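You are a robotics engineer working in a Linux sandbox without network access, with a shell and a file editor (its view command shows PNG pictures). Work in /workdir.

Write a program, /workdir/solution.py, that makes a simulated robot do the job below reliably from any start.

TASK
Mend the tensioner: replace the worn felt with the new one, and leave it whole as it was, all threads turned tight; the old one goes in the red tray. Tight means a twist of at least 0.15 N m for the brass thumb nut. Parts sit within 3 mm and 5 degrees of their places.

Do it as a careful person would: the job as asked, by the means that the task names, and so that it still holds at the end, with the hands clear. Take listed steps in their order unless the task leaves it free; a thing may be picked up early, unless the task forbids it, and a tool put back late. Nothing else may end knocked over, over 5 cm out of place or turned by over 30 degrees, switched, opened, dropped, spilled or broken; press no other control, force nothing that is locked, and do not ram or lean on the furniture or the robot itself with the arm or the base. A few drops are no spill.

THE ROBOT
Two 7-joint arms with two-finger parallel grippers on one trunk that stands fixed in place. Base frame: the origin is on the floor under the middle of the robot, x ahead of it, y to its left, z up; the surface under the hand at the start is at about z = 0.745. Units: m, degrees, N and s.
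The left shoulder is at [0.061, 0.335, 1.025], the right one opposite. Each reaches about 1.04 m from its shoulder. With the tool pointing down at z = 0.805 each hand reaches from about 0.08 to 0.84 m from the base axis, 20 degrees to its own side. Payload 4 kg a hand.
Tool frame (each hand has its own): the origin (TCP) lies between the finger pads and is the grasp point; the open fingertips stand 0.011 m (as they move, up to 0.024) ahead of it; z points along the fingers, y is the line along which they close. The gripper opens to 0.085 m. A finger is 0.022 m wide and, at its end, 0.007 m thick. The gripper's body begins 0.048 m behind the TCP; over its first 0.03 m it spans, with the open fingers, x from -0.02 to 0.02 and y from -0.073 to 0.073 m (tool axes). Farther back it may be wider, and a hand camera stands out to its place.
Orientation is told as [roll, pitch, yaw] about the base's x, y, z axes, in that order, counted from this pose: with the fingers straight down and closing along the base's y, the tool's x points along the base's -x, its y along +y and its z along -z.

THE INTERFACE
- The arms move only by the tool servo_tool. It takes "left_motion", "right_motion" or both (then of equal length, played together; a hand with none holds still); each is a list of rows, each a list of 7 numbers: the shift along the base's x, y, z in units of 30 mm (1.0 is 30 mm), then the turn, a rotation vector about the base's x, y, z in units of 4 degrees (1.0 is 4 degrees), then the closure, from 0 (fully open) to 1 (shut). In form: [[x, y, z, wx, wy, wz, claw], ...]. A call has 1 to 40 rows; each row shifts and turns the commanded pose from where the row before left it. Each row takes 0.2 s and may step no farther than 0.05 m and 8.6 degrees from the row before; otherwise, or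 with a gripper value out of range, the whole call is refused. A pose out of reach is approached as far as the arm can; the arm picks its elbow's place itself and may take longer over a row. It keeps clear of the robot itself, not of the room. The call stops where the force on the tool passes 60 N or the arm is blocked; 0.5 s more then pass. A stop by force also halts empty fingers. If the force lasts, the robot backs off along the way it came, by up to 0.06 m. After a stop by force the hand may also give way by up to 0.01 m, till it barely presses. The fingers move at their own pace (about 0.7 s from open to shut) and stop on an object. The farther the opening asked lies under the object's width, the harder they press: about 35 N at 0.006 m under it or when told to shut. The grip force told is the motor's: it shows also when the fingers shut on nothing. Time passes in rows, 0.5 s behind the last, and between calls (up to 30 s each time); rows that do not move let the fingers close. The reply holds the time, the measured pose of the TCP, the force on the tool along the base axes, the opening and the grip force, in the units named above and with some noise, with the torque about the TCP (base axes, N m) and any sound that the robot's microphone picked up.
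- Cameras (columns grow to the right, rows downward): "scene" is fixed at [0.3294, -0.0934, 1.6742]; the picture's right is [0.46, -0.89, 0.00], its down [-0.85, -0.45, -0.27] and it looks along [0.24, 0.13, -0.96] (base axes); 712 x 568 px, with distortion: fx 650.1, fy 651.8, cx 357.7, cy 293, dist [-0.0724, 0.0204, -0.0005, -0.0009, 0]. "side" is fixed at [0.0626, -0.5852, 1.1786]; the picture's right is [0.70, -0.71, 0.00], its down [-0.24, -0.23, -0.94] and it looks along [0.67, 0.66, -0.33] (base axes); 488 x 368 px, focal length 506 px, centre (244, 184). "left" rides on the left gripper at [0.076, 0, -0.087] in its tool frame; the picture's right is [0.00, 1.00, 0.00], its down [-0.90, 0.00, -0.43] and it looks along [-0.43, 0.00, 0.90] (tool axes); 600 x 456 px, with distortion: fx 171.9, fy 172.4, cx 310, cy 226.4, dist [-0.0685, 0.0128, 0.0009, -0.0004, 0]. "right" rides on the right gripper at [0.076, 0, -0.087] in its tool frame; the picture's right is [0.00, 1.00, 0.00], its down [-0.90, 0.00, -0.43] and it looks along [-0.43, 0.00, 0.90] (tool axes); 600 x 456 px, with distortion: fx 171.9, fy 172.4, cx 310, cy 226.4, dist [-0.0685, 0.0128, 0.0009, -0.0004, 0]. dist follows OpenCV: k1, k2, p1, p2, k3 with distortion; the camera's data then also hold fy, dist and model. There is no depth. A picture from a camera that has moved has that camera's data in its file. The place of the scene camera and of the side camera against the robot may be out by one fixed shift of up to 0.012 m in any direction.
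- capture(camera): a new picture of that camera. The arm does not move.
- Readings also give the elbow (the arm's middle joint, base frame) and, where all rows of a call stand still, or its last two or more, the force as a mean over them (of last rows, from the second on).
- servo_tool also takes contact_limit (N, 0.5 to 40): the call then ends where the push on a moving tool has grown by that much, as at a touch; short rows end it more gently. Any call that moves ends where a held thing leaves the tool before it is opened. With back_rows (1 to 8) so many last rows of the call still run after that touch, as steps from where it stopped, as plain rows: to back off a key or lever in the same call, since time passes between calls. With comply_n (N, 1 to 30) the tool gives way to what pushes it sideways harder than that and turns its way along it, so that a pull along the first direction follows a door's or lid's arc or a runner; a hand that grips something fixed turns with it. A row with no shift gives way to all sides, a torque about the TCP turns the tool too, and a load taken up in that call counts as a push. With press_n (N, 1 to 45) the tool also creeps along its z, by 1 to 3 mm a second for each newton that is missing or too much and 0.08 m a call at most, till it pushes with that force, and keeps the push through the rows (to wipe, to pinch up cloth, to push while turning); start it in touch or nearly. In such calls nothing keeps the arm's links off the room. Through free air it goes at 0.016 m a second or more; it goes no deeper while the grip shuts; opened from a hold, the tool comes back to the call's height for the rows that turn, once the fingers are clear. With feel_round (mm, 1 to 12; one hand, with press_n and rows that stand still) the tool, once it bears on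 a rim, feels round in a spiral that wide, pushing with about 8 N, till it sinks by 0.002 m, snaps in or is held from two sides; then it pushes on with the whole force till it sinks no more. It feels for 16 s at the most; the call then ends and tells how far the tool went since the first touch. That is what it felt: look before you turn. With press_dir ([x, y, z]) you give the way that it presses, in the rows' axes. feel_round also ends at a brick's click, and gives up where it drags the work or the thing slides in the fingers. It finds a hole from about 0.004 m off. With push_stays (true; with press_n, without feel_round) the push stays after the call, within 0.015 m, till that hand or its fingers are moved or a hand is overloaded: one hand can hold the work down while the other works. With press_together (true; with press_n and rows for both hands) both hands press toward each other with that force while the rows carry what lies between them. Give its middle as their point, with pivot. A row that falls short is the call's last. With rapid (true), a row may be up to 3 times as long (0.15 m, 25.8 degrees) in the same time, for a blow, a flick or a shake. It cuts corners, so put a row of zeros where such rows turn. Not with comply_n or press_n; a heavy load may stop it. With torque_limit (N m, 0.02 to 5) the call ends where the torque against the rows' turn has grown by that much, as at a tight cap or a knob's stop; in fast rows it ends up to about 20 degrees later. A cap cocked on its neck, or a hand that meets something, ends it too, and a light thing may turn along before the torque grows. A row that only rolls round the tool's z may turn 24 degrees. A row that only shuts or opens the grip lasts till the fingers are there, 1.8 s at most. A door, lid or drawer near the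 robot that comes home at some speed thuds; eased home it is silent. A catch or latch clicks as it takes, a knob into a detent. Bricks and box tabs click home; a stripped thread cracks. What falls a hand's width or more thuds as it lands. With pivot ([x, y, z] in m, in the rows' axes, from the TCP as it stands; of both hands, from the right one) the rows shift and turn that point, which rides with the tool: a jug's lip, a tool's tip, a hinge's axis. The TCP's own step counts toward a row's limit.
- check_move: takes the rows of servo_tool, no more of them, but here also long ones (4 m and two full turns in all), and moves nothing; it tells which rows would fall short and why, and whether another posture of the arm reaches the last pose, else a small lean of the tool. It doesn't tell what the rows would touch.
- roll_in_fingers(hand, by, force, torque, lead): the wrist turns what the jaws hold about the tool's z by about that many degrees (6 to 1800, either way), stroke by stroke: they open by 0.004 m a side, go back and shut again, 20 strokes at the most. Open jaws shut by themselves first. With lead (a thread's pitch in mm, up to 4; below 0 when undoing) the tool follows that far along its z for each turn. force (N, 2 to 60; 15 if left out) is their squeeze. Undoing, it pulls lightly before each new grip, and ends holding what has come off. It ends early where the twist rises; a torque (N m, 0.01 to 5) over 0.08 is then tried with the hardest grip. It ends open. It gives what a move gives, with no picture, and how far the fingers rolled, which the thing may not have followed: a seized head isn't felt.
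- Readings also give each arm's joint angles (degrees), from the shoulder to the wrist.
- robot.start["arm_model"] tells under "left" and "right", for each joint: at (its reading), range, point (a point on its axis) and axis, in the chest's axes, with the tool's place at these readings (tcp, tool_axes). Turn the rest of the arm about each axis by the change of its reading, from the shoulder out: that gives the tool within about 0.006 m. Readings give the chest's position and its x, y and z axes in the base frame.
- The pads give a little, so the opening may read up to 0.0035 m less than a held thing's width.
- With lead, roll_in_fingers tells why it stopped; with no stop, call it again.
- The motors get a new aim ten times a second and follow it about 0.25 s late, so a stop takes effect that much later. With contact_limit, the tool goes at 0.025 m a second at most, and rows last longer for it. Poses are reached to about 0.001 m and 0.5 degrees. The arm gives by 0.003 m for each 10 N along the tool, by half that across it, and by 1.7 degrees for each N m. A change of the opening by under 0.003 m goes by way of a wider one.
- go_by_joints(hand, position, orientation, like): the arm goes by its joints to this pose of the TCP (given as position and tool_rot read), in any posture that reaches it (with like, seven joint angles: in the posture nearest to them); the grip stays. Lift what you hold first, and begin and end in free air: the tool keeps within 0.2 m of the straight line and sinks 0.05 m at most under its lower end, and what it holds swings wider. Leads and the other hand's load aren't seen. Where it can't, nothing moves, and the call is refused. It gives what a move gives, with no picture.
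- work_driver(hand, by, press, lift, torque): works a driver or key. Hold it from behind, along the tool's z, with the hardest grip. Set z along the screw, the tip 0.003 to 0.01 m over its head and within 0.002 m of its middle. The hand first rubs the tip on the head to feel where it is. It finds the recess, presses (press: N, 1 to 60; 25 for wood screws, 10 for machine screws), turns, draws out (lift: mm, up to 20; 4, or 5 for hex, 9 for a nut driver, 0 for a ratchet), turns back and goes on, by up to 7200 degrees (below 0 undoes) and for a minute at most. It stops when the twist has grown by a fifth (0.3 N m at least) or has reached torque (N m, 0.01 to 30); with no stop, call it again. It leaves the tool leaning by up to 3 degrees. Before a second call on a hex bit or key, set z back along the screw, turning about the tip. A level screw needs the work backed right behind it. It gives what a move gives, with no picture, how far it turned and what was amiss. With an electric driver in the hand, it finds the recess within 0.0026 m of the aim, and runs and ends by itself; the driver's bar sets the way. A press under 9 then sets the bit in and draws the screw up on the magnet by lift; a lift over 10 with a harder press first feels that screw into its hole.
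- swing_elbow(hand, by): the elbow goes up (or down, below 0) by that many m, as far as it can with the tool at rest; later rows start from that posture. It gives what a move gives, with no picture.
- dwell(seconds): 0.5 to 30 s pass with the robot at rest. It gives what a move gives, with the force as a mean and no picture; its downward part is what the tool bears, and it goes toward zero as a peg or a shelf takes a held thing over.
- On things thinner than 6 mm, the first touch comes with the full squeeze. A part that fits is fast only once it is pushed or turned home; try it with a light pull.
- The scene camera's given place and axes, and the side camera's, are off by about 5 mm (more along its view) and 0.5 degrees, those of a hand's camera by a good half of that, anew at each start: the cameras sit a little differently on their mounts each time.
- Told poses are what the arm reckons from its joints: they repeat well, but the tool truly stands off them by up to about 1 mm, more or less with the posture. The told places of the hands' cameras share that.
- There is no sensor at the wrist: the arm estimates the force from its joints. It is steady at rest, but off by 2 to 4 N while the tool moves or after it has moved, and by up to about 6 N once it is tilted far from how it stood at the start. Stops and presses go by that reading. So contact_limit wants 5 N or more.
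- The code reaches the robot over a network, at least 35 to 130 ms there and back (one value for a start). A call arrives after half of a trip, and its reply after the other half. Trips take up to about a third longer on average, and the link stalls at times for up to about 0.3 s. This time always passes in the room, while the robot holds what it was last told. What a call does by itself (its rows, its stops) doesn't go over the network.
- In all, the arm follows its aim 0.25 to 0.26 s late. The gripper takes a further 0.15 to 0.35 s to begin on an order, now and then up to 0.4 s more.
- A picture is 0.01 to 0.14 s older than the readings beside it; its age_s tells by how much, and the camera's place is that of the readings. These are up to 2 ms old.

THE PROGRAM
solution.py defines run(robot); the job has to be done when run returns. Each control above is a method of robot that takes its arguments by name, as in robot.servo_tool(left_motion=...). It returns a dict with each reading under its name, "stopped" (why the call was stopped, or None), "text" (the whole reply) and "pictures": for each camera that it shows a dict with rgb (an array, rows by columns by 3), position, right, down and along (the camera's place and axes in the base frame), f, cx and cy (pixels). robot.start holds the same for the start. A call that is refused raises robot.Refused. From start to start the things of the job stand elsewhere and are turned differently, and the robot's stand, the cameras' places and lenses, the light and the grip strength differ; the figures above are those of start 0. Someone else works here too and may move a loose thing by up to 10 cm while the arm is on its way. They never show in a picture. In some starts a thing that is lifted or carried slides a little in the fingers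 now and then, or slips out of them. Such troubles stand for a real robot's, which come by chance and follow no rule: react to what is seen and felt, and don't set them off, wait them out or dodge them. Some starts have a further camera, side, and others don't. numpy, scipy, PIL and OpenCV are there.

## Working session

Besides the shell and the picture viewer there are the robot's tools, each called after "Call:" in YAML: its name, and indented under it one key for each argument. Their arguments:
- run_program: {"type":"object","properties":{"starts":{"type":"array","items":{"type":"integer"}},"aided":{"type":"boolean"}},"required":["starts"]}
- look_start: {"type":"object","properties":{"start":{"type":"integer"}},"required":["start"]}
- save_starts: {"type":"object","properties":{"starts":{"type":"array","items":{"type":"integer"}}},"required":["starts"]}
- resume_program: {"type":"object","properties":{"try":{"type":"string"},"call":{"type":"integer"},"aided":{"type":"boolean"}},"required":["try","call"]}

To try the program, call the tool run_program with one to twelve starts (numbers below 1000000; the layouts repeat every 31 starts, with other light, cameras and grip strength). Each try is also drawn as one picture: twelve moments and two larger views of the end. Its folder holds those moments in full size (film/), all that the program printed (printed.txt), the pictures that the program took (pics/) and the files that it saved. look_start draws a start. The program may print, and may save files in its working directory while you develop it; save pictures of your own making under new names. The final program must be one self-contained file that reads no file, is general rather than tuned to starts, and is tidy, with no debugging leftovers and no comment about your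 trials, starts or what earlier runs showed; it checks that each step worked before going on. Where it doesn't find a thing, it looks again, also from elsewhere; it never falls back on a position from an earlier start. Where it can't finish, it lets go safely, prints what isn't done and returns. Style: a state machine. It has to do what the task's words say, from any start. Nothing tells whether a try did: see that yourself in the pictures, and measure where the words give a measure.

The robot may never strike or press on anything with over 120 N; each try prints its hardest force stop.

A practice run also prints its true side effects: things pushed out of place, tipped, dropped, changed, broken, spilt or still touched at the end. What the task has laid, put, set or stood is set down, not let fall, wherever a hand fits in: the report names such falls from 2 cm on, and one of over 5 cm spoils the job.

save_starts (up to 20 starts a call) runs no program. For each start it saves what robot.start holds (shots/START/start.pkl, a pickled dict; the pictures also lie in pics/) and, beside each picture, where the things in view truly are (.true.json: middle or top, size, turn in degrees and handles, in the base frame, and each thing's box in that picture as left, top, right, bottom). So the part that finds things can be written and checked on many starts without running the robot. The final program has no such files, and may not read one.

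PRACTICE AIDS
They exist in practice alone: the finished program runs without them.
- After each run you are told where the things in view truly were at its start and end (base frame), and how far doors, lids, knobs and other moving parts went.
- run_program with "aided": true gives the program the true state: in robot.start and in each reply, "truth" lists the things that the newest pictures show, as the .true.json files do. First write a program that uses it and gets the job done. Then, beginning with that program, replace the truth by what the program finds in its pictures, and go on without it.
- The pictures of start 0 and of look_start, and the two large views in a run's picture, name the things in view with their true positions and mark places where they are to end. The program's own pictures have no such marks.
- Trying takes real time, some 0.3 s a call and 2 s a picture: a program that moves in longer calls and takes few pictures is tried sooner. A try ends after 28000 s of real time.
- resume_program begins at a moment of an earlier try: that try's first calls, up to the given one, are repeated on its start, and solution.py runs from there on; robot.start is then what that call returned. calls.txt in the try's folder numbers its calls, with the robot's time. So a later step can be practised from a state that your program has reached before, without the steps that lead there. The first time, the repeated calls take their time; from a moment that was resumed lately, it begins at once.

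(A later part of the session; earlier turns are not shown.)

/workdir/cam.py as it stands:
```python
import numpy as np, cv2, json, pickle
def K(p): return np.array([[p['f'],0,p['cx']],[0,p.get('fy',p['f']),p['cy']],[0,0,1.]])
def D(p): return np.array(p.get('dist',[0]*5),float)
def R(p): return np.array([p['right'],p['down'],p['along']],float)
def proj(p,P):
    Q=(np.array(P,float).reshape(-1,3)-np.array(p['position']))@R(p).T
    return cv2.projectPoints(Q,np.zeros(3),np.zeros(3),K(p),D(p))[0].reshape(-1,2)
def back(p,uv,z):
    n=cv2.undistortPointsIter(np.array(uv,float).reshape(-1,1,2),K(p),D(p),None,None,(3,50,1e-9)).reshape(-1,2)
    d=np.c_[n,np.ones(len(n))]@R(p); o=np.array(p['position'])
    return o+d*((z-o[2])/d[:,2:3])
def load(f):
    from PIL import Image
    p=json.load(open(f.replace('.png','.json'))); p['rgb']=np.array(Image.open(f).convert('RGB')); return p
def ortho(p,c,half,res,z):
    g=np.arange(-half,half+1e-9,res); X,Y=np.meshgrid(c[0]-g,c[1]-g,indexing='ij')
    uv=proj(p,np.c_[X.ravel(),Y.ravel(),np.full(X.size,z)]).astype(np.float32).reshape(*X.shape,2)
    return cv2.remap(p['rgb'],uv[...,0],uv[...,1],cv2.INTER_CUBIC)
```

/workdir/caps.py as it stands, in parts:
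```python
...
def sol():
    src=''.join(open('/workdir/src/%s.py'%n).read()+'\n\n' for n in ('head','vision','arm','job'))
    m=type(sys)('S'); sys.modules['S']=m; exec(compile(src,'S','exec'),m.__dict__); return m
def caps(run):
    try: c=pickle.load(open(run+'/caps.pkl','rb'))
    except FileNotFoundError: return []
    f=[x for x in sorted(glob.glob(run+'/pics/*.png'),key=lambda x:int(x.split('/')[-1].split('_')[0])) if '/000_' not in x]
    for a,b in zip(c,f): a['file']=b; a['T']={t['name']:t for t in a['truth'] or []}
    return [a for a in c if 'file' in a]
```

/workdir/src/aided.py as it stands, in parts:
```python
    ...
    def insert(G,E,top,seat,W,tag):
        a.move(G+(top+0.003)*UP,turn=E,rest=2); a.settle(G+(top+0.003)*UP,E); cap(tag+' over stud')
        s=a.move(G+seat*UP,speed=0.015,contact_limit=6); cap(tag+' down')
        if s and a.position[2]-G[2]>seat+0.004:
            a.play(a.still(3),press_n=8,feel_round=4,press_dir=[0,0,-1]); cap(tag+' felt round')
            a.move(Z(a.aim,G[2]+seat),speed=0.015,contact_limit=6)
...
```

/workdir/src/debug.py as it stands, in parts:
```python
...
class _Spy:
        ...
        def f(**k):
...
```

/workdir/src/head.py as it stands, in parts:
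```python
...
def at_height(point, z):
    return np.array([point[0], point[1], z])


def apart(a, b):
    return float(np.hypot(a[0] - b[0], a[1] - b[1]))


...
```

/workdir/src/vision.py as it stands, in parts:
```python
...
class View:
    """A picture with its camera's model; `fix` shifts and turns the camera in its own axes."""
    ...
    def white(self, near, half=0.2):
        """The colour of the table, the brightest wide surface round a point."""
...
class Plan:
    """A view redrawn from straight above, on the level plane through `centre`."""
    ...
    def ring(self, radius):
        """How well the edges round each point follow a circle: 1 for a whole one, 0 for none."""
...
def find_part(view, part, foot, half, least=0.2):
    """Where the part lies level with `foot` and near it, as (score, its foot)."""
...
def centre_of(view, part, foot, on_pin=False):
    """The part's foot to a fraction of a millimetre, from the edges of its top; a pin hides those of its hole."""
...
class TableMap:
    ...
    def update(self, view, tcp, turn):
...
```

```bash
cd /workdir; cat src/arm.py; cat src/debug.py; cat caps.py lg.py slides.py sub.py
```

```text
# ---------------------------------------------------------------- moving

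FULL_GAP = 0.085
ELBOW_LEAN = -20.0    # degrees out of the upright plane; keeps the elbow over the bench
EASY_REACH = 0.720    # from shoulder to wrist
FULL_REACH = 0.732


def attitude(yaw, tilt=0.0):
    """The fingers point down, lean forward by `tilt` and are then turned by `yaw`."""
    return Rotation.from_euler("yz", [-tilt, yaw], degrees=True)


def wrapped(degrees):
    return (degrees + 180.0) % 360.0 - 180.0


def tip_length(gap):
    """How far the fingertips stand ahead of the TCP at this opening."""
    return float(np.interp(gap, [0.0, 0.021, 0.035, 0.047, 0.059, 0.085], [0.0241, 0.0243, 0.0235, 0.0220, 0.0196, 0.0113]))


class Step(NamedTuple):
    """One row of a motion: a shift, a rotation vector in degrees, and a new opening if any."""
    shift: np.ndarray = STILL
    twist: np.ndarray = STILL
    opening: float = None


def spin(degrees, rise=0.0):
    """The steps that turn the upright tool about its axis."""
    count = max(1, int(np.ceil(abs(degrees) / 24)))
    return [Step(UP * rise / count, UP * degrees / count)] * count


class Kinematics:
    def __init__(self, model, chest):
        self.at = np.array(model["at"])
        self.points = np.array(model["point"]) + chest
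        self.axes = np.array(model["axis"]) / np.linalg.norm(model["axis"], axis=1, keepdims=True)
        self.tcp = np.array(model["tcp"]) + chest
        self.tool = np.array(model["tool_axes"]).T
        self.shoulder = self.points[1]
        self.hand_length = float((self.tcp - self.points[5]) @ self.tool[:, 2])

    def forward(self, joints):
        """The TCP, the tool's turn and the elbow's lean at these joint angles."""
        turns = Rotation.from_rotvec(self.axes * np.radians(joints - self.at)[:, None]).as_matrix()
        turn, shift, points = np.eye(3), np.zeros(3), []
        for own, point in zip(turns, self.points):
            points.append(turn @ point + shift)
            shift = turn @ (point - own @ point) + shift
            turn = turn @ own
        line, elbow = points[5] - points[1], points[3] - points[1]
        left = np.cross(UP, line)
        above = np.cross(line, left)
        lean = np.arctan2(elbow @ left / np.linalg.norm(left), elbow @ above / np.linalg.norm(above))
        return turn @ self.tcp + shift, Rotation.from_matrix(turn @ self.tool @ np.diag([-1.0, 1.0, -1.0])), np.degrees(lean)

    def posture(self, tcp, turn, near):
        def misfit(joints):
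            at, turned, lean = self.forward(joints)
            return np.r_[1000 * (at - tcp), (turned * turn.inv()).as_rotvec(degrees=True), 0.1 * (lean - ELBOW_LEAN)]
        return wrapped(least_squares(misfit, near, max_nfev=60).x)

    def stretch(self, tcp, turn):
        return np.linalg.norm(tcp + turn.apply(UP) * self.hand_length - self.shoulder, axis=-1)


class Arm:
    """One arm, steered by a working point that rides with the tool."""

    def __init__(self, robot, side):
        self.robot, self.side, self.reply = robot, side, robot.start
        self.model = Kinematics(robot.start["arm_model"][side], np.array(robot.start["chest position"]))
        self.lead = STILL       # from the TCP to the working point, in the axes of the upright tool
        self.opening = FULL_GAP
        self.held = None        # the width of what the fingers carry
        self.aim, self.aim_turn = self.tcp, self.turn

    def read(self, name):
        return np.array(self.reply[f"{self.side}_{name}"], float)

    @property
    def tcp(self):
        return self.read("position")

    @property
    def turn(self):
        return Rotation.from_euler("xyz", self.read("tool_rot"), degrees=True)

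    @property
    def point(self):
        return self.tcp + self.turn.apply(self.lead)

    @property
    def gap(self):
        return float(self.read("finger_gap"))

    @property
    def yaw(self):
        return self.aim_turn.as_euler("xyz", degrees=True)[2]

    def steer_by(self, point):
        self.lead = self.turn.inv().apply(point - self.tcp)

    def heading(self, point):
        """The yaw for work at a point: the camera on the robot's side, the wrist clear of its stop."""
        out = point - self.model.shoulder
        return np.degrees(np.arctan2(out[1], out[0])) - 25.0

    def tilt_for(self, tips):
        """The least lean of the fingers that brings their tips to a point."""
        for tilt in range(0, 46, 3):
            turn = attitude(self.heading(tips), tilt)
            if self.model.stretch(tips + turn.apply(UP) * tip_length(0.03), turn) <= EASY_REACH:
                return tilt
        return None

    def call(self, control, **arguments):
        self.reply = getattr(self.robot, control)(hand=self.side, **arguments)
        self.aim, self.aim_turn = self.tcp, self.turn
        return self.reply["stopped"]

    def go_by_joints(self, tcp, turn):
        like = self.model.posture(tcp, turn, self.read("joint angles"))
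        return self.call("go_by_joints", position=tcp.tolist(), like=like.tolist(),
                         orientation=turn.as_euler("xyz", degrees=True).tolist())

    def play(self, steps, **limits):
        """Plays a list of steps; returns why they ended early, if they did."""
        for first in range(0, len(steps), 40):
            rows = []
            for step in steps[first:first + 40]:
                self.opening = self.opening if step.opening is None else step.opening
                self.aim = self.aim + step.shift
                self.aim_turn = Rotation.from_rotvec(step.twist, degrees=True) * self.aim_turn
                rows.append([*(step.shift / 0.03).tolist(), *(step.twist / 4).tolist(), 1 - self.opening / FULL_GAP])
            self.reply = self.robot.servo_tool(**{f"{self.side}_motion": rows}, **limits)
            stop = self.reply["stopped"] or ("out of reach" if "out of reach" in self.reply["text"] else None)
            if stop or "press_n" in limits:
                self.aim, self.aim_turn = self.tcp, self.turn
            if self.held and (self.gap < self.held - 0.004 or "left the tool" in (stop or "")):
                raise Slip
            if stop:
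                return stop
        return None

    def true_aim(self):
        """Draws the reckoned aim toward the measured place, so that no drift builds up."""
        self.aim = (self.aim + self.tcp) / 2

    def steps_to(self, goal, turn=None, speed=0.12, floor=None):
        """The steps that take the working point straight to `goal`, but nowhere lower than `floor(point)`."""
        start, tcp = self.aim + self.aim_turn.apply(self.lead), self.aim
        twist = STILL if turn is None else (turn * self.aim_turn.inv()).as_rotvec(degrees=True)
        count = int(np.ceil(max(np.linalg.norm(goal - start) / (0.2 * speed), np.linalg.norm(twist) / 7, 1)))
        steps = []
        for share in np.linspace(0, 1, count + 1)[1:]:
            point = start + share * (goal - start)
            if floor:
                point[2] = max(point[2], floor(point))
            reached = point - (Rotation.from_rotvec(share * twist, degrees=True) * self.aim_turn).apply(self.lead)
            steps.append(Step(reached - tcp, twist / count))
            tcp = reached
        return steps

    def move(self, goal, turn=None, speed=0.12, floor=None, **limits):
        stop = self.play(self.steps_to(goal, turn, speed, floor) + [Step()], **limits)
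        self.true_aim()
        return stop

    def lower(self, goal, speed=0.015):
        """Lowers the working point to `goal`, or until it bears on something; returns its height."""
        before = np.inf
        for _ in range(5):
            if not self.move(goal, speed=speed, contact_limit=6) or before - self.point[2] < 0.0006:
                break
            before = self.point[2]
        return self.point[2]

    def steps_round_to(self, yaw):
        return spin(wrapped(yaw - self.yaw))

    def set_opening(self, opening):
        self.play([Step(opening=opening)])




# ======== debug harness (not part of the final program)
import pickle as _pk, traceback as _tb
_NAMES={'brass thumb nut':'nut','sprung pressure disc':'disc','worn felt':'worn','new felt':'new','red tray':'tray','felt holder':'hold'}
class _Spy:
    def __init__(s,robot):
        s.r=robot; s.start=robot.start; s.Refused=robot.Refused; s.f=open('log.txt','w'); s.n=0; s.job=None; s.caps=[]; s.last={}
    def w(s,*a):
        s.f.write(' '.join(str(x) for x in a)+'\n'); s.f.flush()
    def truth(s,r):
        out=[]
        for t in r.get('truth') or []:
            n=_NAMES.get(t['name'])
            if n:
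                v=(tuple(t['centre']),t['tilt'],t['yaw'] if n=='nut' else 0)
                if s.last.get(n)!=v: out.append('%s %s t%s%s'%(n,t['centre'],t['tilt'],' y%d'%t['yaw'] if n=='nut' else ''))
                s.last[n]=v
        return out
    def __getattr__(s,name):
        def f(**k):
            r=getattr(s.r,name)(**k); s.n+=1
            if name=='capture':
                s.w(s.n,'CAP',k['camera'],*s.truth(r))
                j=s.job
                s.caps.append(dict(n=s.n,cam=k['camera'],truth=r.get('truth'),fix=j.fix.copy(),tcp=j.arm and j.arm.tcp,rot=j.arm and j.arm.read('tool_rot'),stud=j.stud,front=j.front,state=s.state,part=j.todo[0][1].name if j.todo else None,held=j.arm and j.arm.held,point=j.arm and j.arm.point))
                _pk.dump(s.caps,open('caps.pkl','wb'))
                return r
            h=k.get('hand') or [x for x in k if x.endswith('_motion')][0][:-7]
            rows=len(k.get(h+'_motion',[])); kw={a:b for a,b in k.items() if not a.endswith('_motion') and a not in('hand','position','orientation','like')}
            extra=[l[:150] for l in r['text'].split('\n') if not l.startswith(('left','right','clock','chest','stops so'))]
            s.w(s.n,r['clock'],name[:5],rows,kw or '','p',r[h+'_position'],'r',r[h+'_tool_rot'],'F',r[h+'_force'],'g',r[h+'_finger_gap'],r[h+'_grip_force'],'el',round(r[h+'_elbow'][1],2),'q7',r[h+'_joint angles'][6],extra or '',*s.truth(r))
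            return r
        return f
def run(robot):
    spy=_Spy(robot); spy.state=''; spy.w('START',*spy.truth(robot.start))
    def wrap(name):
        g=getattr(Job,name)
        def h(self,*a,**k):
            spy.state=name; spy.w('==',name,self.todo[0][1].name if self.todo else '')
            return g(self,*a,**k)
        setattr(Job,name,h)
    def tell(name):
        g=getattr(Job,name)
        def h(self,*a,**k):
            r=g(self,*a,**k)
            spy.w('  ->',name,np.round(np.array(r,float),4).tolist() if r is not None else None,'point',self.arm.point.round(4).tolist(),*(['fix',(self.fix*[1e3,1e3,1e3,57.3,57.3,57.3]).round(2).tolist(),'stud',self.stud.round(4).tolist()] if name=='fit_stud' else []))
            return r
        setattr(Job,name,h)
    for n in 'survey overview calibrate unscrew screw check_stack find grip slipped park regrasp seek_tray discard check_tray fit withdraw let_go refit_nut'.split(): wrap(n)
    for n in 'fit_stud touch_nut held_centre free_spot sightings nut_lifts'.split(): tell(n)
    pr=print
    def quiet(*a):
        spy.w('PRINT',*a)
        if not str(a[0]).startswith('done'): pr(*a)
    globals()['print']=quiet
    job=Job(spy); spy.job=job
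    try: job.run()
    except Exception:
        spy.w(_tb.format_exc()); pr('CRASH',_tb.format_exc()[-300:])
    pr('left',len(job.todo),'setbacks',job.setbacks)
import pickle,glob,numpy as np,importlib.util,sys
from cam import load
def sol():
    src=''.join(open('/workdir/src/%s.py'%n).read()+'\n\n' for n in ('head','vision','arm','job'))
    m=type(sys)('S'); sys.modules['S']=m; exec(compile(src,'S','exec'),m.__dict__); return m
def caps(run):
    try: c=pickle.load(open(run+'/caps.pkl','rb'))
    except FileNotFoundError: return []
    f=[x for x in sorted(glob.glob(run+'/pics/*.png'),key=lambda x:int(x.split('/')[-1].split('_')[0])) if '/000_' not in x]
    for a,b in zip(c,f): a['file']=b; a['T']={t['name']:t for t in a['truth'] or []}
    return [a for a in c if 'file' in a]
import sys,re
def short(l):
    l=l.rstrip()
    l=re.sub(r" el \S+ q7 \S+","",l); l=l.replace("{'contact_limit': 6}","CL").replace(' servo ',' s')
    l=re.sub(r"\[.stopped in row \d+ \(\w+ hand\): the force on the tool changed[^\]]*\]","TOUCH",l)
    return l.replace(', ',',')[:230]
L=open(sys.argv[1]+'/log.txt').read().split('\n')
a,b=int(sys.argv[2]),int(sys.argv[3]); n=0
for l in L:
    m=re.match(r'(\d+) ',l)
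    if m: n=int(m.group(1))
    if a<=n<=b: print(short(l))
import sys,re,numpy as np
from scipy.spatial.transform import Rotation as R
K={'thumb nut':'nut','pressure disc':'disc','worn felt':'worn','new felt':'new'}
for run in sys.argv[1:]:
    pos={}; part=None; ref=None; st=''
    for l in open(run+'/log.txt'):
        m=re.match(r'== (\w+) (.*)',l)
        if m: st=m.group(1); part=K.get(m.group(2).strip())
        old=dict(pos)
        for n,v,t in re.findall(r'(nut|disc|worn|new|tray|hold) (\[[^\]]*\]) t(\d+)',l): pos[n]=(np.array(eval(v)),int(t))
        m=re.match(r'(\d+) (\S+) \w+ \d+.* p (\[[^\]]*\]) r (\[[^\]]*\]) F \[[^\]]*\] g (\S+) (\S+)',l)
        held=m and float(m.group(6))>10 and st not in('unscrew','screw')
        for n in pos:
            if n in old and not(held and n==part) and np.linalg.norm(pos[n][0]-old[n][0])>0.012 and 'CAP' not in l:
                print(run[5:],l.split()[0],st,part,'JUMP',n,old[n][0],'->',pos[n][0],'t',pos[n][1],'SLIP' if 'left the tool' in l else '','tcp',m and m.group(3))
        if not m: continue
        if 'left the tool' in l and np.linalg.norm(pos[part][0]-old[part][0])<=0.012: print(run[5:],m.group(1),st,part,'SLIP',old[part][0],'->',pos[part][0],'t',pos[part][1],'tcp',m.group(3))
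        if held and part in pos:
            T=R.from_euler('xyz',eval(m.group(4)),degrees=True); o=1000*T.inv().apply(pos[part][0]-np.array(eval(m.group(3))))
            if ref is not None and np.linalg.norm(o-ref)>1.7: print(run[5:],m.group(1),st,part,'SLIDE',(o-ref).round(1),'tilt',pos[part][1],'tcp',m.group(3)); ref=o
            if ref is None: ref=o
        else: ref=None
def sub(path,*pairs):
    s=open(path).read()
    for a,b in pairs:
        assert s.count(a)==1,(s.count(a),a)
        s=s.replace(a,b)
    open(path,'w').write(s)
def between(path,a,b,new):
    s=open(path).read(); assert s.count(a)==1,(s.count(a),a); i=s.index(a); j=s.index(b,i+len(a))
    open(path,'w').write(s[:i]+new+s[j:])
```

```bash
cd /workdir; ls runs | tr '\n' ' '; echo; python3 slides.py runs/015_* runs/016_* | cut -c1-200
```

```text
003_start0 004_start0 005_start0 006_start0 007_start1 007_start7 008_start0 008_start1 008_start11 008_start6 009_start11 010_start11 011_start11 013_start0 013_start1 013_start14 013_start6 014_start0 014_start1 014_start14 014_start6 015_start0 015_start10 015_start12 015_start13 015_start15 015_start2 015_start28 015_start3 015_start4 015_start5 015_start8 015_start9 016_start11 016_start16 016_start17 016_start18 016_start19 016_start20 016_start21 016_start22 016_start25 016_start26 016_start5 016_start7 
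015_start10 96 park disc SLIDE [-0.3  0.9 -3.3] tilt 1 tcp [0.5824, 0.0939, 0.8112]
015_start13 87 park nut SLIDE [-0.1  0.1  3.1] tilt 0 tcp [0.6339, 0.0669, 0.7685]
015_start15 151 fit nut SLIP [0.584 0.014 0.752] -> [0.583 0.013 0.751] t 0 tcp [0.5844, 0.0137, 0.8056]
015_start2 136 fit disc SLIDE [ 0.  -0.2 -4.3] tilt 0 tcp [0.7209, 0.0596, 0.8266]
015_start2 151 fit disc SLIP [ 0.595 -0.056  0.753] -> [ 0.599 -0.053  0.753] t 0 tcp [0.5954, -0.0563, 0.8105]
015_start28 141 grip nut JUMP nut [ 0.628 -0.191  0.751] -> [ 0.573 -0.19   0.751] t 0  tcp [0.6267, -0.1928, 0.769]
015_start5 95 park disc SLIP [0.67  0.11  0.773] -> [0.67  0.11  0.772] t 0 tcp [0.6698, 0.11, 0.8281]
015_start5 127 fit new SLIDE [-0.3  0.2  2.3] tilt 1 tcp [0.6719, 0.1088, 0.8186]
016_start17 144 grip nut JUMP nut [0.633 0.16  0.751] -> [0.615 0.235 0.751] t 0  tcp [0.6341, 0.1598, 0.7701]
016_start18 87 park nut JUMP nut [0.72  0.16  0.805] -> [0.655 0.159 0.751] t 180 SLIP tcp [0.6324, 0.1608, 0.8077]
016_start18 159 grip nut JUMP nut [0.633 0.227 0.751] -> [0.579 0.162 0.751] t 180  tcp [0.6334, 0.2273, 0.7692]
016_start18 176 fit nut SLIDE [-1.6  0.3  2.9] tilt 180 tcp [0.7221, 0.1592, 0.8021]
016_start18 199 fit nut SLIDE [-1.2  0.2  1.9] tilt 180 tcp [0.7198, 0.1596, 0.8014]
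016_start18 201 fit nut SLIDE [-0.8 -0.3  1.7] tilt 180 tcp [0.7221, 0.1582, 0.7996]
016_start18 204 fit nut SLIDE [-2.6  0.2  2.4] tilt 180 tcp [0.7229, 0.1573, 0.7971]
016_start18 207 slipped nut JUMP nut [0.717 0.16  0.805] -> [0.633 0.146 0.751] t 180  tcp [0.7202, 0.1579, 0.8161]
016_start18 227 fit nut SLIDE [-1.5 -0.8  2.8] tilt 180 tcp [0.7207, 0.1582, 0.8019]
016_start18 261 regrasp nut SLIDE [0.8 0.5 1.5] tilt 178 tcp [0.6331, 0.1612, 0.7687]
016_start18 277 fit nut SLIDE [-1.8 -0.3  3. ] tilt 180 tcp [0.723, 0.1583, 0.801]
016_start18 308 regrasp nut SLIDE [-0.9 -0.4  1.4] tilt 180 tcp [0.633, 0.1609, 0.7689]
016_start18 346 fit nut SLIDE [-0.1 -0.2  2.8] tilt 179 tcp [0.7209, 0.1588, 0.8025]
016_start18 370 fit nut SLIDE [-1.5 -0.5  2.2] tilt 180 tcp [0.7212, 0.159, 0.8015]
016_start20 136 fit disc JUMP disc [0.582 0.185 0.789] -> [0.62  0.153 0.755] t 9 SLIP tcp [0.669, 0.1121, 0.8261]
016_start20 178 regrasp disc SLIP [0.667 0.253 0.753] -> [0.668 0.252 0.753] t 0 tcp [0.6683, 0.2522, 0.8128]
016_start22 149 fit nut JUMP nut [0.584 0.158 0.788] -> [0.569 0.166 0.751] t 0 SLIP tcp [0.6681, 0.1618, 0.8219]
016_start26 103 park disc JUMP disc [0.67  0.01  0.806] -> [0.673 0.157 0.753] t 0 SLIP tcp [0.6742, 0.1565, 0.8106]
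016_start26 141 fit new SLIDE [-0.3  0.4  2.2] tilt 2 tcp [0.6708, 0.0104, 0.7815]
016_start5 113 discard worn SLIDE [-0.1 -0.7  4.8] tilt 3 tcp [0.6228, -0.1164, 0.8064]
016_start5 126 fit new SLIDE [ 0.4 -0.5  2.2] tilt 0 tcp [0.63, 0.288, 0.8034]
016_start5 140 fit disc SLIP [0.583 0.169 0.753] -> [0.582 0.169 0.753] t 0 tcp [0.5835, 0.1684, 0.8102]
016_start7 128 fit new JUMP new [0.582 0.29  0.785] -> [0.599 0.173 0.748] t 0 SLIP tcp [0.613, 0.1004, 0.8187]
016_start7 183 fit new SLIP [0.603 0.175 0.748] -> [0.6   0.173 0.748] t 0 tcp [0.6022, 0.1741, 0.7898]
```

```bash
cd /workdir; cat runs/016_start18/printed.txt | head -30; grep -n "==" runs/016_start18/log.txt | head -60 | tr '\n' ';'; python3 lg.py runs/016_start18 68 100
```

```text
the thumb nut slipped out; trying again
the thumb nut is not in the fingers; trying again
the thumb nut does not go over the stud; trying again
the thumb nut does not go over the stud; trying again
the thumb nut slipped out; trying again
the thumb nut is not in the fingers; trying again
the thumb nut does not go over the stud; trying again
the thumb nut does not go over the stud; trying again
the thumb nut does not go over the stud; trying again
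the thumb nut does not go over the stud; trying again
the thumb nut does not go over the stud; trying again
the thumb nut does not go over the stud; trying again
the thumb nut does not go over the stud; trying again
the thumb nut does not go over the stud; trying again
Stopped: the thumb nut does not go over the stud. Not done: put the thumb nut on; turn the thumb nut tight.
left 2 setbacks 15
2:== survey thumb nut;4:== overview thumb nut;9:== calibrate thumb nut;37:== unscrew thumb nut;102:== park thumb nut;107:== slipped thumb nut;111:== find thumb nut;118:== grip thumb nut;124:== park thumb nut;135:== grip pressure disc;139:== park pressure disc;150:== grip worn felt;154:== discard worn felt;163:== check_tray worn felt;166:== find new felt;170:== grip new felt;174:== fit new felt;185:== find pressure disc;189:== grip pressure disc;195:== fit pressure disc;206:== find thumb nut;210:== grip thumb nut;217:== find thumb nut;224:== grip thumb nut;230:== fit thumb nut;243:== regrasp thumb nut;253:== find thumb nut;257:== grip thumb nut;263:== fit thumb nut;276:== regrasp thumb nut;280:== slipped thumb nut;284:== grip thumb nut;291:== find thumb nut;298:== grip thumb nut;304:== fit thumb nut;318:== regrasp thumb nut;328:== find thumb nut;332:== grip thumb nut;338:== fit thumb nut;350:== regrasp thumb nut;360:== find thumb nut;364:== grip thumb nut;370:== fit thumb nut;383:== regrasp thumb nut;393:== find thumb nut;397:== grip thumb nut;403:== fit thumb nut;415:== regrasp thumb nut;425:== find thumb nut;429:== grip thumb nut;435:== fit thumb nut;448:== regrasp thumb nut;458:== find thumb nut;462:== grip thumb nut;468:== fit thumb nut;481:== regrasp thumb nut;491:== find thumb nut;495:== grip thumb nut;501:== fit thumb nut;514:== regrasp thumb nut;68 128.3 s5  p [0.7203,0.1598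,0.8103] r [0.0,0.0,-39.5] F [-2.5,3.4,-0.6] g 0.0292 19.9  nut [0.72,0.16,0.791] t0 y156
69 131.3 s7  p [0.7211,0.1596,0.81] r [0.0,0.1,-160.1] F [0.1,-0.5,-0.7] g 0.0396 0.0
70 132.6 s2  p [0.7209,0.1601,0.8102] r [-0.1,0.1,-160.0] F [-1.5,1.6,-0.5] g 0.0292 20.5
71 134.8 s5  p [0.7199,0.1603,0.8107] r [-0.1,0.0,-39.5] F [-4.3,5.2,-1.0] g 0.0288 20.1  nut [0.72,0.16,0.791] t0 y-84
72 138.4 s7  p [0.7205,0.1599,0.8105] r [0.1,-0.2,-160.0] F [-1.2,0.2,-0.3] g 0.0396 0.0  nut [0.72,0.16,0.791] t0 y-83
73 139.8 s2  p [0.7207,0.16,0.8113] r [-0.2,0.0,-160.0] F [-2.5,2.4,1.3] g 0.0292 20.0  nut [0.72,0.16,0.791] t0 y-84
74 142.0 s5  p [0.7201,0.1603,0.8117] r [-0.1,0.1,-39.9] F [-4.9,4.9,1.9] g 0.0292 20.7  nut [0.72,0.16,0.792] t0 y36
75 145.4 s7  p [0.7212,0.1597,0.811] r [-0.1,0.0,-160.0] F [0.4,1.0,-2.3] g 0.0396 0.1
76 146.8 s2  p [0.7204,0.1601,0.8112] r [-0.2,0.1,-160.0] F [-4.2,0.8,0.3] g 0.0292 19.8
77 149.1 s5  p [0.7204,0.16,0.8116] r [0.0,-0.2,-39.8] F [-2.5,0.7,0.3] g 0.0292 20.6  nut [0.72,0.16,0.792] t0 y156
78 150.0 s2  p [0.7204,0.16,0.8116] r [0.0,-0.1,-39.8] F [0.8,-0.7,-9.3] g 0.0292 20.3
79 150.8 s1  p [0.7204,0.16,0.8116] r [0.0,-0.2,-39.8] F [-2.0,0.2,-0.4] g 0.0292 20.6
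  -> nut_lifts 0.0 point [0.7205,0.1599,0.7863]
80 153.8 s7  p [0.7206,0.1597,0.8116] r [-0.1,0.1,-159.9] F [-1.7,2.1,0.4] g 0.0396 0.1
81 155.3 s2  p [0.7204,0.1599,0.812] r [-0.2,0.1,-159.9] F [-1.8,1.6,2.1] g 0.0292 20.5
82 157.5 s5  p [0.7207,0.16,0.8124] r [-0.1,-0.1,-39.8] F [-3.3,-0.1,-0.4] g 0.0288 20.4  nut [0.72,0.16,0.792] t0 y-84
83 158.5 s2  p [0.7209,0.1603,0.8153] r [0.0,-0.1,-39.9] F [-2.0,1.3,-0.9] g 0.0288 20.6  nut [0.721,0.16,0.795] t0 y-84
84 159.2 s1  p [0.7208,0.1599,0.8126] r [-0.1,-0.1,-39.9] F [-2.5,-0.2,0.4] g 0.0288 20.4  nut [0.72,0.16,0.793] t0 y-84
  -> nut_lifts 1.0 point [0.7208,0.1598,0.7873]
PRINT done: undo the thumb nut
== park thumb nut
85 CAP left
  -> free_spot [0.633,0.161,0.7451] point [0.7208,0.1598,0.7861]
86 160.4 s3  p [0.7205,0.1603,0.8253] r [-0.1,-0.1,-39.9] F [-3.6,1.0,-0.8] g 0.0288 21.1  nut [0.72,0.16,0.805] t0 y-84
87 162.4 s6  p [0.6324,0.1608,0.8077] r [0.0,-0.2,-42.0] F [-1.0,0.8,0.2] g 0.0244 0.1 ['stopped in row 6 (left hand): the held thing left the tool; the commanded pose is now the measured one'] nut [0.655,0.159,0.751] t180 y-83
== slipped thumb nut
88 163.5 s1  p [0.6324,0.1609,0.8076] r [0.0,-0.2,-42.0] F [-0.9,1.9,-0.7] g 0.0424 0.0
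89 164.7 s3  p [0.6328,0.1609,0.8334] r [0.0,-0.3,-42.0] F [-2.7,0.6,0.2] g 0.0424 0.1
PRINT the thumb nut slipped out; trying again
== find thumb nut
90 165.7 s2  p [0.6325,0.1607,0.8319] r [0.0,-0.2,-42.0] F [-3.2,1.5,0.0] g 0.0424 0.0
91 CAP left
  -> sightings [[0.6545,0.1598,0.7451]] point [0.6326,0.1606,0.8066]
92 166.8 s2  p [0.6555,0.1592,0.8326] r [0.2,0.2,-41.5] F [-3.2,1.9,0.8] g 0.0424 0.1
93 CAP left
  -> sightings [[0.6546,0.16,0.7451]] point [0.6555,0.1593,0.8073]
== grip thumb nut
94 167.9 s2  p [0.6553,0.1591,0.8327] r [0.2,0.2,-41.5] F [-3.6,1.3,1.5] g 0.0424 0.1
95 171.2 s14 CL p [0.6552,0.1587,0.7701] r [0.2,0.2,-41.5] F [-1.4,0.7,-0.3] g 0.0424 0.0
96 172.6 s1  p [0.6552,0.1588,0.7702] r [0.2,0.2,-41.5] F [-1.4,1.9,0.1] g 0.0292 20.5  nut [0.655,0.159,0.752] t180 y-83
97 CAP left
  -> held_centre [0.6555,0.1589,0.7451] point [0.6552,0.1589,0.7449]
== park thumb nut
98 CAP left
  -> free_spot [0.633,0.227,0.7451] point [0.6555,0.1589,0.7451]
99 174.7 s7  p [0.6553,0.159,0.8129] r [0.2,0.2,-41.5] F [-0.6,2.0,-1.9] g 0.0292 20.4  nut [0.655,0.159,0.794] t180 y-83
100 176.2 s5  p [0.6328,0.2273,0.8061] r [0.3,0.0,-35.7] F [-0.8,-0.6,-0.7] g 0.0292 20.2  nut [0.632,0.227,0.787] t180 y-77
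```

```bash
cd /workdir; python3 - <<'E'
import json,glob,numpy as np
from caps import *
d=json.load(open(glob.glob('shots/7/pics/*scene*.true.json')[0]))
for t in (d if isinstance(d,list) else d['things']): print({k:v for k,v in t.items() if k!='box'})
for r in sorted(glob.glob('runs/01[56]_*')):
    c=caps(r)
    c=[a for a in c if a['front'] is not None and a['state']=='park']
    if not c: continue
    a=c[0]
    T=[t for t in a['truth'] if 'tension' in t['name']]
    if not T: print(r,[t['name'] for t in a['truth']]); continue
    t=T[0]; f=a['front']; ang=np.degrees(np.arctan2(f[1],f[0]))
    off=np.array(t['centre'])-a['stud']
    print(r[5:],'front',round(ang),'yaw',t['yaw'],'d',round((ang-t['yaw']+45)%90-45,1),'off',(1000*off@f).round(1),(1000*off@np.cross([0,0,1],f)).round(1))
E
```

```text
{'name': 'new felt', 'centre': [0.582, 0.29, 0.766], 'size': [0.034, 0.034, 0.006], 'yaw': -66.0, 'tilt': 0, 'foot_top_z': [0.763, 0.769]}
{'name': 'sprung pressure disc', 'centre': [0.62, 0.06, 0.772], 'size': [0.036, 0.036, 0.015], 'yaw': -90.0, 'tilt': 0, 'foot_top_z': [0.765, 0.78]}
{'name': 'brass thumb nut', 'centre': [0.62, 0.06, 0.786], 'size': [0.03, 0.03, 0.013], 'yaw': -90.0, 'tilt': 0, 'foot_top_z': [0.78, 0.793]}
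{'name': 'worn felt', 'centre': [0.62, 0.06, 0.762], 'size': [0.034, 0.034, 0.006], 'yaw': -90.0, 'tilt': 0, 'foot_top_z': [0.759, 0.765]}
{'name': 'scrap dish', 'top': [0.57, -0.17, 0.749], 'size': [0.094, 0.074], 'yaw': -90.0}
{'name': 'felt holder', 'centre': [0.582, 0.29, 0.759], 'size': [0.06, 0.06, 0.028], 'yaw': -66.0, 'tilt': 0, 'foot_top_z': [0.745, 0.773]}
{'name': 'coil turns tester', 'centre': [0.565, -0.393, 0.802], 'size': [0.17, 0.225, 0.115], 'yaw': 0.0, 'tilt': 0, 'foot_top_z': [0.745, 0.86]}
{'name': 'red tray', 'centre': [0.57, -0.17, 0.755], 'size': [0.1, 0.08, 0.02], 'yaw': -90.0, 'tilt': 0, 'foot_top_z': [0.745, 0.765]}
{'name': 'tester power slider', 'centre': [0.515, -0.47, 0.783], 'handles': [[0.515, -0.47, 0.786]], 'moves': 'slides', 'axis': [1.0, 0.0, 0.0], 'now': 0.0, 'shut_open': [0.0, 0.018]}
{'name': 'blue test button', 'centre': [0.589, -0.47, 0.776], 'handles': [[0.589, -0.47, 0.78]], 'moves': 'slides', 'axis': [0.0, 0.0, -1.0], 'now': -0.0, 'shut_open': [0.0, 0.003]}
015_start0 front 180 yaw -87.0 d -3.0 off -171.1 -1.8
015_start10 front 180 yaw -96.0 d 6.0 off -175.2 -42.4
015_start12 front 178 yaw -78.0 d -14.0 off -193.2 20.9
015_start13 front 180 yaw -89.0 d -1.0 off -193.3 -28.4
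015_start15 front 180 yaw -101.0 d 11.0 off -181.8 18.5
015_start2 front 180 yaw -82.0 d -8.0 off -165.6 -55.2
015_start28 front 136 yaw -144.0 d 10.0 off -187.6 -3.0
015_start3 front 180 yaw -97.0 d 7.0 off -189.9 9.5
015_start4 front 178 yaw -85.0 d -7.0 off -222.3 15.8
015_start5 front 178 yaw -92.0 d 0.0 off -239.3 -91.3
015_start8 front 180 yaw -100.0 d 10.0 off -202.0 -13.1
015_start9 front 178 yaw -95.0 d 3.0 off -212.6 33.4
016_start11 front 180 yaw -101.0 d 11.0 off -183.2 -26.0
016_start16 front 180 yaw -101.0 d 11.0 off -219.2 27.5
016_start17 front 180 yaw -75.0 d -15.0 off -191.4 -38.9
016_start18 front 178 yaw -76.0 d -16.0 off -204.8 15.7
016_start19 front 180 yaw -87.0 d -3.0 off -256.2 -67.0
016_start20 front 176 yaw -104.0 d 10.0 off -183.8 -22.4
016_start21 front 180 yaw -75.0 d -15.0 off -188.5 -72.0
016_start22 front 180 yaw -96.0 d 6.0 off -221.7 -19.4
016_start25 front 178 yaw -94.0 d 2.0 off -228.6 -91.0
016_start26 front 178 yaw -98.0 d 6.0 off -177.6 -25.7
016_start5 front 178 yaw -92.0 d 0.0 off -239.2 -91.5
016_start7 front 180 yaw -90.0 d 0.0 off -265.9 -54.2
```

```bash
cd /workdir; cat mont.py cam.py; python3 lg.py runs/016_start7 126 145; ls runs/016_start7/pics | head -50 | tr '\n' ' '
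```

```text
import sys
from PIL import Image, ImageDraw
def mont(files,out,cols=3,crop=None,scale=1):
    ims=[]
    for f in files:
        im=Image.open(f).convert('RGB')
        if crop: im=im.crop(crop)
        im=im.resize((int(im.width*scale),int(im.height*scale)),Image.LANCZOS)
        ImageDraw.Draw(im).text((3,3),f.split('/')[-1],fill=(255,255,0))
        ims.append(im)
    w=max(i.width for i in ims);h=max(i.height for i in ims)
    W=Image.new('RGB',(w*cols,h*((len(ims)+cols-1)//cols)))
    for k,i in enumerate(ims): W.paste(i,((k%cols)*w,(k//cols)*h))
    W.save(out)
if __name__=='__main__':
    out,cols,crop,scale=sys.argv[1:5]
    mont(sys.argv[5:],out,int(cols),None if crop=='-' else tuple(map(int,crop.split(','))),float(scale))
import numpy as np, cv2, json, pickle
def K(p): return np.array([[p['f'],0,p['cx']],[0,p.get('fy',p['f']),p['cy']],[0,0,1.]])
def D(p): return np.array(p.get('dist',[0]*5),float)
def R(p): return np.array([p['right'],p['down'],p['along']],float)
def proj(p,P):
    Q=(np.array(P,float).reshape(-1,3)-np.array(p['position']))@R(p).T
    return cv2.projectPoints(Q,np.zeros(3),np.zeros(3),K(p),D(p))[0].reshape(-1,2)
def back(p,uv,z):
    n=cv2.undistortPointsIter(np.array(uv,float).reshape(-1,1,2),K(p),D(p),None,None,(3,50,1e-9)).reshape(-1,2)
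    d=np.c_[n,np.ones(len(n))]@R(p); o=np.array(p['position'])
    return o+d*((z-o[2])/d[:,2:3])
def load(f):
    from PIL import Image
    p=json.load(open(f.replace('.png','.json'))); p['rgb']=np.array(Image.open(f).convert('RGB')); return p
def ortho(p,c,half,res,z):
    g=np.arange(-half,half+1e-9,res); X,Y=np.meshgrid(c[0]-g,c[1]-g,indexing='ij')
    uv=proj(p,np.c_[X.ravel(),Y.ravel(),np.full(X.size,z)]).astype(np.float32).reshape(*X.shape,2)
    return cv2.remap(p['rgb'],uv[...,0],uv[...,1],cv2.INTER_CUBIC)
126 220.2 s1  p [0.5813,0.2901,0.7844] r [-0.1,-0.1,-29.9] F [0.2,-2.6,0.8] g 0.0337 21.4  new [0.582,0.29,0.766] t2
== fit new felt
127 221.6 s4  p [0.5813,0.2903,0.8028] r [0.0,-0.2,-30.0] F [-0.2,-0.9,-0.8] g 0.0337 21.2  new [0.582,0.29,0.785] t2
128 224.4 s13  p [0.613,0.1004,0.8187] r [-0.1,-0.3,-47.7] F [-0.8,-0.8,-0.1] g 0.0249 0.1 ['stopped in row 12 (left hand): the held thing left the tool; the commanded pose is now the measured one'] new [0.599,0.173,0.748] t0
== slipped new felt
129 225.6 s1  p [0.6134,0.1022,0.8184] r [0.2,-0.1,-47.4] F [-0.1,-0.2,0.0] g 0.0469 0.0
130 226.6 s2  p [0.614,0.1042,0.828] r [0.2,-0.1,-47.4] F [1.2,-0.4,-0.6] g 0.0469 0.1
PRINT the new felt slipped out; trying again
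== find new felt
131 227.9 s4  p [0.6123,0.1014,0.8311] r [0.1,0.3,-67.7] F [-0.6,-1.3,-0.5] g 0.0469 0.1
132 CAP left
  -> sightings [[0.599,0.1714,0.7447]] point [0.6123,0.1015,0.8065]
133 229.7 s5  p [0.5984,0.1723,0.8315] r [0.1,0.2,-41.2] F [-0.2,-1.8,-1.1] g 0.0469 0.2
134 CAP left
  -> sightings [[0.5977,0.1725,0.7447]] point [0.5984,0.1724,0.8069]
== grip new felt
135 230.9 s2  p [0.5985,0.1721,0.8312] r [0.2,0.2,-41.3] F [0.5,-1.7,-0.6] g 0.0469 0.1
136 234.3 s14 CL p [0.5988,0.1725,0.771] r [0.1,0.2,-41.3] F [1.1,-1.6,1.2] g 0.0469 0.3 TOUCH
137 235.3 s2 CL p [0.5987,0.1725,0.771] r [0.1,0.1,-41.3] F [1.2,-0.3,3.3] g 0.0469 0.2
138 236.7 s1  p [0.5994,0.1722,0.7741] r [0.1,-0.2,-41.2] F [-0.3,-0.7,6.6] g 0.0273 3.9  new [0.599,0.172,0.748] t0
139 238.4 s1  p [0.5991,0.1723,0.7743] r [0.1,-0.1,-41.3] F [-0.1,-1.1,-1.5] g 0.0469 0.0  new [0.6,0.173,0.748] t0
140 240.0 s5  p [0.5985,0.172,0.8307] r [0.2,0.4,-41.3] F [0.7,-0.3,-2.9] g 0.0469 0.1
PRINT the new felt is not in the fingers; trying again
== find new felt
141 241.0 s2  p [0.5982,0.1717,0.8306] r [0.1,-0.1,-41.8] F [1.1,0.4,-2.7] g 0.0469 0.1
142 CAP left
  -> sightings [[0.5995,0.1729,0.7447]] point [0.5983,0.1717,0.806]
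== grip new felt
143 242.1 s2  p [0.5993,0.1725,0.8309] r [0.1,-0.1,-41.7] F [0.7,-0.3,-2.3] g 0.0469 0.0
144 245.5 s14 CL p [0.5995,0.1727,0.771] r [-0.1,-0.1,-41.7] F [-1.2,-0.5,3.6] g 0.0473 0.5
145 246.9 s1  p [0.6006,0.1719,0.774] r [-0.1,-0.4,-41.7] F [-0.3,-1.6,9.0] g 0.0284 7.2
000_left.json 000_left.png 000_right.json 000_right.png 000_scene.json 000_scene.png 000_side.json 000_side.png 005_left.json 005_left.png 008_left.json 008_left.png 010_left.json 010_left.png 013_left.json 013_left.png 025_left.json 025_left.png 027_left.json 027_left.png 114_left.json 114_left.png 127_left.json 127_left.png 142_left.json 142_left.png 147_left.json 147_left.png 150_left.json 150_left.png 152_left.json 152_left.png 162_left.json 162_left.png 164_left.json 164_left.png 173_left.json 173_left.png 181_left.json 181_left.png 188_left.json 188_left.png 196_left.json 196_left.png 205_left.json 205_left.png 212_left.json 212_left.png 217_left.json 217_left.png 
```

```bash
cd /workdir; python3 - <<'E'
import json,glob,numpy as np,cv2
from caps import *
S=sol()
tiles=[]
for r in sorted(glob.glob('runs/01[56]_*')):
    c=caps(r)
    y=[t['yaw'] for t in c[0]['truth'] if t['name']=='worn felt']
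    a=[a for a in c if a['front'] is not None and a['state']=='park'][0]
    f=a['front']; ang=np.degrees(np.arctan2(f[1],f[0]))
    print(r[5:],'front',round(ang),'yaw',y,end='; ')
for r,k in (('runs/016_start7',0),('runs/016_start7',13),('runs/016_start20',0),('runs/015_start28',0)):
    a=caps(r)[k]; v=S.View(load(a['file']),caps(r)[-1]['fix']); st=caps(r)[-1]['stud']
    P=S.Plan(v,st+0.004*S.UP,0.13,0.0005,np.full(3,255.))
    im=(np.clip(P.rgb,0,1)*255).astype(np.uint8).copy()
    f=a['front']; al=np.cross(S.UP,f)
    pts=np.array([(sx*0.035*f+sy*0.085*al)[:2]/0.0005+260 for sx,sy in((1,1),(1,-1),(-1,-1),(-1,1))]).astype(np.int32)
    cv2.polylines(im,[pts],True,(0,255,0),1)
    tiles.append(im[...,::-1])
cv2.imwrite('v/a.png',np.vstack([np.hstack(tiles[:2]),np.hstack(tiles[2:])]))
E
```

```text
015_start0 front 180 yaw [-90.0]; 015_start10 front 180 yaw [-90.0]; 015_start12 front 178 yaw [-90.0]; 015_start13 front 180 yaw []; 015_start15 front 180 yaw [-90.0]; 015_start2 front 180 yaw [-90.0]; 015_start28 front 136 yaw []; 015_start3 front 180 yaw [-90.0]; 015_start4 front 178 yaw [-90.0]; 015_start5 front 178 yaw [-90.0]; 015_start8 front 180 yaw [-90.0]; 015_start9 front 178 yaw [-90.0]; 016_start11 front 180 yaw [-90.0]; 016_start16 front 180 yaw [-90.0]; 016_start17 front 180 yaw [-90.0]; 016_start18 front 178 yaw [-90.0]; 016_start19 front 180 yaw []; 016_start20 front 176 yaw [-90.0]; 016_start21 front 180 yaw [-90.0]; 016_start22 front 180 yaw [-90.0]; 016_start25 front 178 yaw [-90.0]; 016_start26 front 178 yaw [-90.0]; 016_start5 front 178 yaw [-90.0]; 016_start7 front 180 yaw [-90.0]; 
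```

View /workdir/v/a.png

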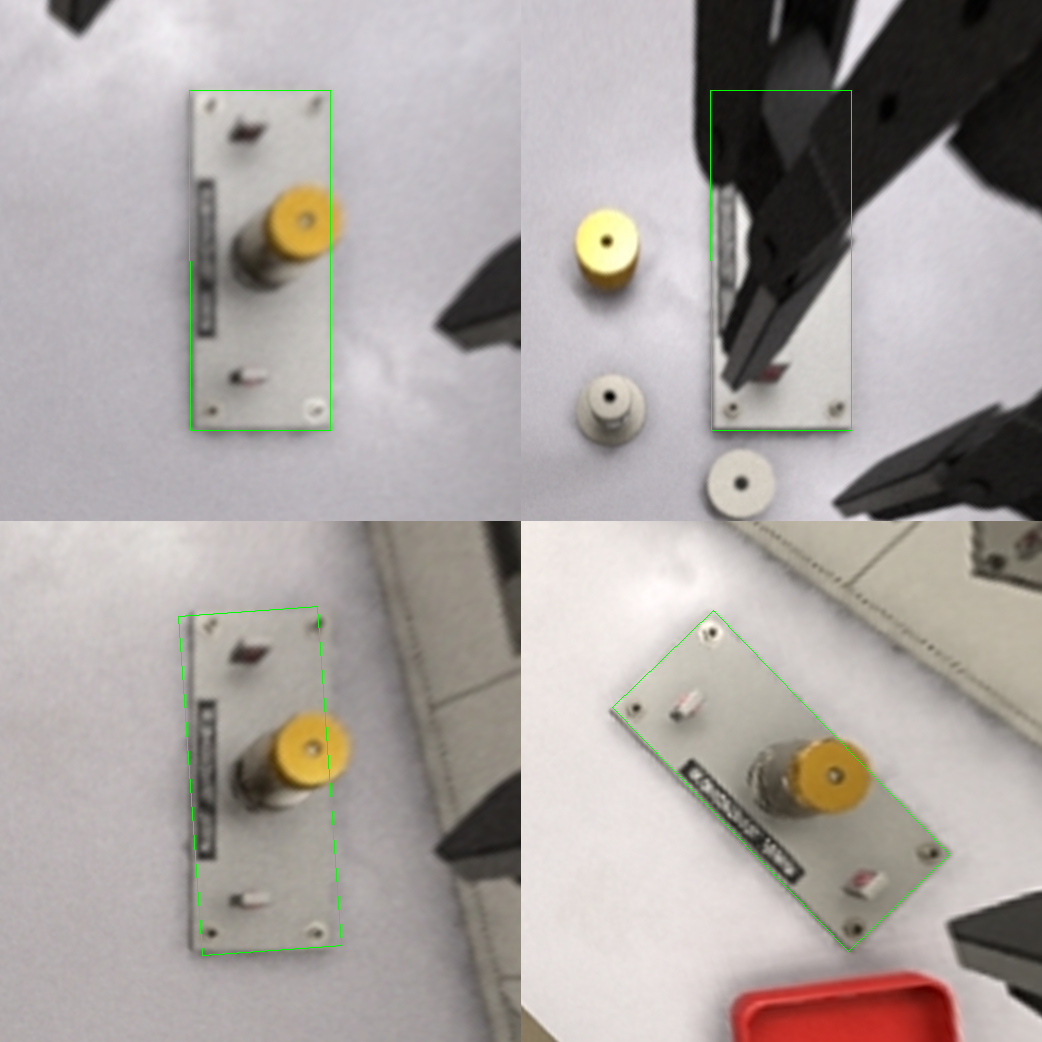

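```bash
cd /workdir; cat > v/t4.py <<'E'
import sys; sys.path.insert(0,'/workdir')
import json,glob,numpy as np,cv2,collections
from caps import *
S=sol()
N={S.NUT:'brass thumb nut',S.DISC:'sprung pressure disc',S.WORN:'worn felt',S.NEW:'new felt'}
res=collections.defaultdict(list)
for r in sorted(glob.glob('runs/01[56]_*')):
    last={}
    for a in caps(r):
        last.update(a['T'])
        if a['cam']=='scene' or a['state'] not in('find','check_tray','slipped'): continue
        v=S.View(load(a['file']),a['fix']); st=a['stud']
        on=[p for p in N if N[p] in last and S.apart(last[N[p]]['centre'],st)<0.004]
        top=max(on,key=lambda p:last[N[p]]['centre'][2]) if on else None
        d=S.apart(a['point'],st)
        for p in N:
            seat=st+(S.NUT_LOOSE if p is S.NUT else p.seat)*S.UP
            f=S.find_part(v,p,seat,0.004,0.05)
            res[(p.name,top and top.name)].append((round(float(f[0][0]),2) if f else 0,round(d,2)))
for k in sorted(res,key=str):
    s=np.array(res[k]); print(k,len(s),np.percentile(s[:,0],[0,10,50,90,100]).round(2), res[k][:12] if k[0]==k[1] else '')
E
python3 v/t4.py
```

```text
('new felt', 'new felt') 28 [0.   0.32 0.58 0.7  0.73] [(0.59, 0.12), (0.57, 0.12), (0.51, 0.14), (0.49, 0.12), (0.73, 0.14), (0, 0.21), (0.66, 0.17), (0.68, 0.17), (0.73, 0.11), (0.54, 0.12), (0.45, 0.12), (0.59, 0.12)]
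('new felt', 'pressure disc') 40 [0.   0.   0.   0.22 0.32] 
('new felt', 'thumb nut') 4 [0. 0. 0. 0. 0.] 
('new felt', 'worn felt') 1 [0. 0. 0. 0. 0.] 
('new felt', None) 83 [0.   0.   0.   0.   0.57] 
('pressure disc', 'new felt') 28 [0.   0.   0.   0.13 0.32] 
('pressure disc', 'pressure disc') 40 [0.   0.   0.02 0.47 0.54] [(0.22, 0.09), (0.16, 0.09), (0.41, 0.11), (0, 0.09), (0.34, 0.09), (0.3, 0.08), (0.47, 0.16), (0, 0.09), (0, 0.09), (0.28, 0.14), (0.09, 0.09), (0, 0.09)]
('pressure disc', 'thumb nut') 4 [0. 0. 0. 0. 0.] 
('pressure disc', 'worn felt') 1 [0. 0. 0. 0. 0.] 
('pressure disc', None) 83 [0. 0. 0. 0. 0.] 
('thumb nut', 'new felt') 28 [0. 0. 0. 0. 0.] 
('thumb nut', 'pressure disc') 40 [0. 0. 0. 0. 0.] 
('thumb nut', 'thumb nut') 4 [0. 0. 0. 0. 0.] [(0, 0.09), (0, 0.09), (0, 0.09), (0, 0.09)]
('thumb nut', 'worn felt') 1 [0. 0. 0. 0. 0.] 
('thumb nut', None) 83 [0. 0. 0. 0. 0.] 
('worn felt', 'new felt') 28 [0.   0.   0.   0.   0.07] 
('worn felt', 'pressure disc') 40 [0.   0.   0.   0.   0.19] 
('worn felt', 'thumb nut') 4 [0. 0. 0. 0. 0.] 
('worn felt', 'worn felt') 1 [0. 0. 0. 0. 0.] [(0, 0.15)]
('worn felt', None) 83 [0.   0.   0.   0.   0.26] 
```

```bash
cd /workdir; cat > v/t5.py <<'E'
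import sys; sys.path.insert(0,'/workdir')
import json,glob,numpy as np,cv2,collections
from caps import *
S=sol()
res=collections.defaultdict(list); tiles={0:[],1:[]}
for r in sorted(glob.glob('runs/01[56]_*')):
    for a in caps(r):
        t=a['T'].get('brass thumb nut')
        if a['cam']=='scene' or a['state'] not in('find','grip') or a['part']!='thumb nut' or not t: continue
        c=np.array(t['centre'])
        if S.apart(c,a['point'])>0.012 or c[2]>0.76: continue
        v=S.View(load(a['file']),a['fix']); foot=S.at_height(c,a['stud'][2])
        f=S.find_part(v,S.NUT,foot,0.005,0.1)
        foot=S.centre_of(v,S.NUT,f[0][1])
        w=v.white(foot)
        P=S.Plan(v,foot+0.013*S.UP,0.025,0.0005,w); n=P.light.shape[0]//2
        rr=[P.ring(x)[n-1:n+2,n-1:n+2].max() for x in (0.005,0.006,0.007,0.008,0.009)]
        inv=int(t['tilt']>90)
        res[(a['state'],inv)].append([f[0][0]]+rr)
        if len(tiles[inv])<8 and (inv or np.random.rand()<0.3):
            P=S.Plan(v,foot+0.013*S.UP,0.025,0.0002,np.full(3,255.)); tiles[inv].append((np.clip(P.rgb,0,1)*255).astype(np.uint8)[...,::-1])
for k in sorted(res):
    s=np.array(res[k]); print(k,len(s)); print(np.percentile(s,[0,50,100],axis=0).round(2))
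cv2.imwrite('v/a.png',np.vstack([np.hstack(tiles[i][j:j+4]) for i in (0,1) for j in (0,4)]))
E
python3 v/t5.py
```

```text
('find', 0) 25
[[ 0.93  0.71  0.23  0.   -0.02 -0.06]
 [ 0.95  0.79  0.51  0.14  0.05  0.03]
 [ 0.96  0.9   0.62  0.31  0.15  0.15]]
('find', 1) 9
[[0.91 0.8  0.72 0.71 0.45 0.6 ]
 [0.92 0.86 0.75 0.77 0.54 0.62]
 [0.94 0.86 0.8  0.84 0.61 0.7 ]]
('grip', 0) 23
[[ 0.68  0.25 -0.01 -0.21 -0.11 -0.01]
 [ 0.93  0.64  0.23  0.17  0.2   0.21]
 [ 0.95  0.88  0.36  0.25  0.27  0.3 ]]
('grip', 1) 12
[[0.78 0.9  0.76 0.67 0.51 0.48]
 [0.8  0.91 0.79 0.72 0.59 0.52]
 [0.83 0.93 0.81 0.74 0.64 0.55]]
```

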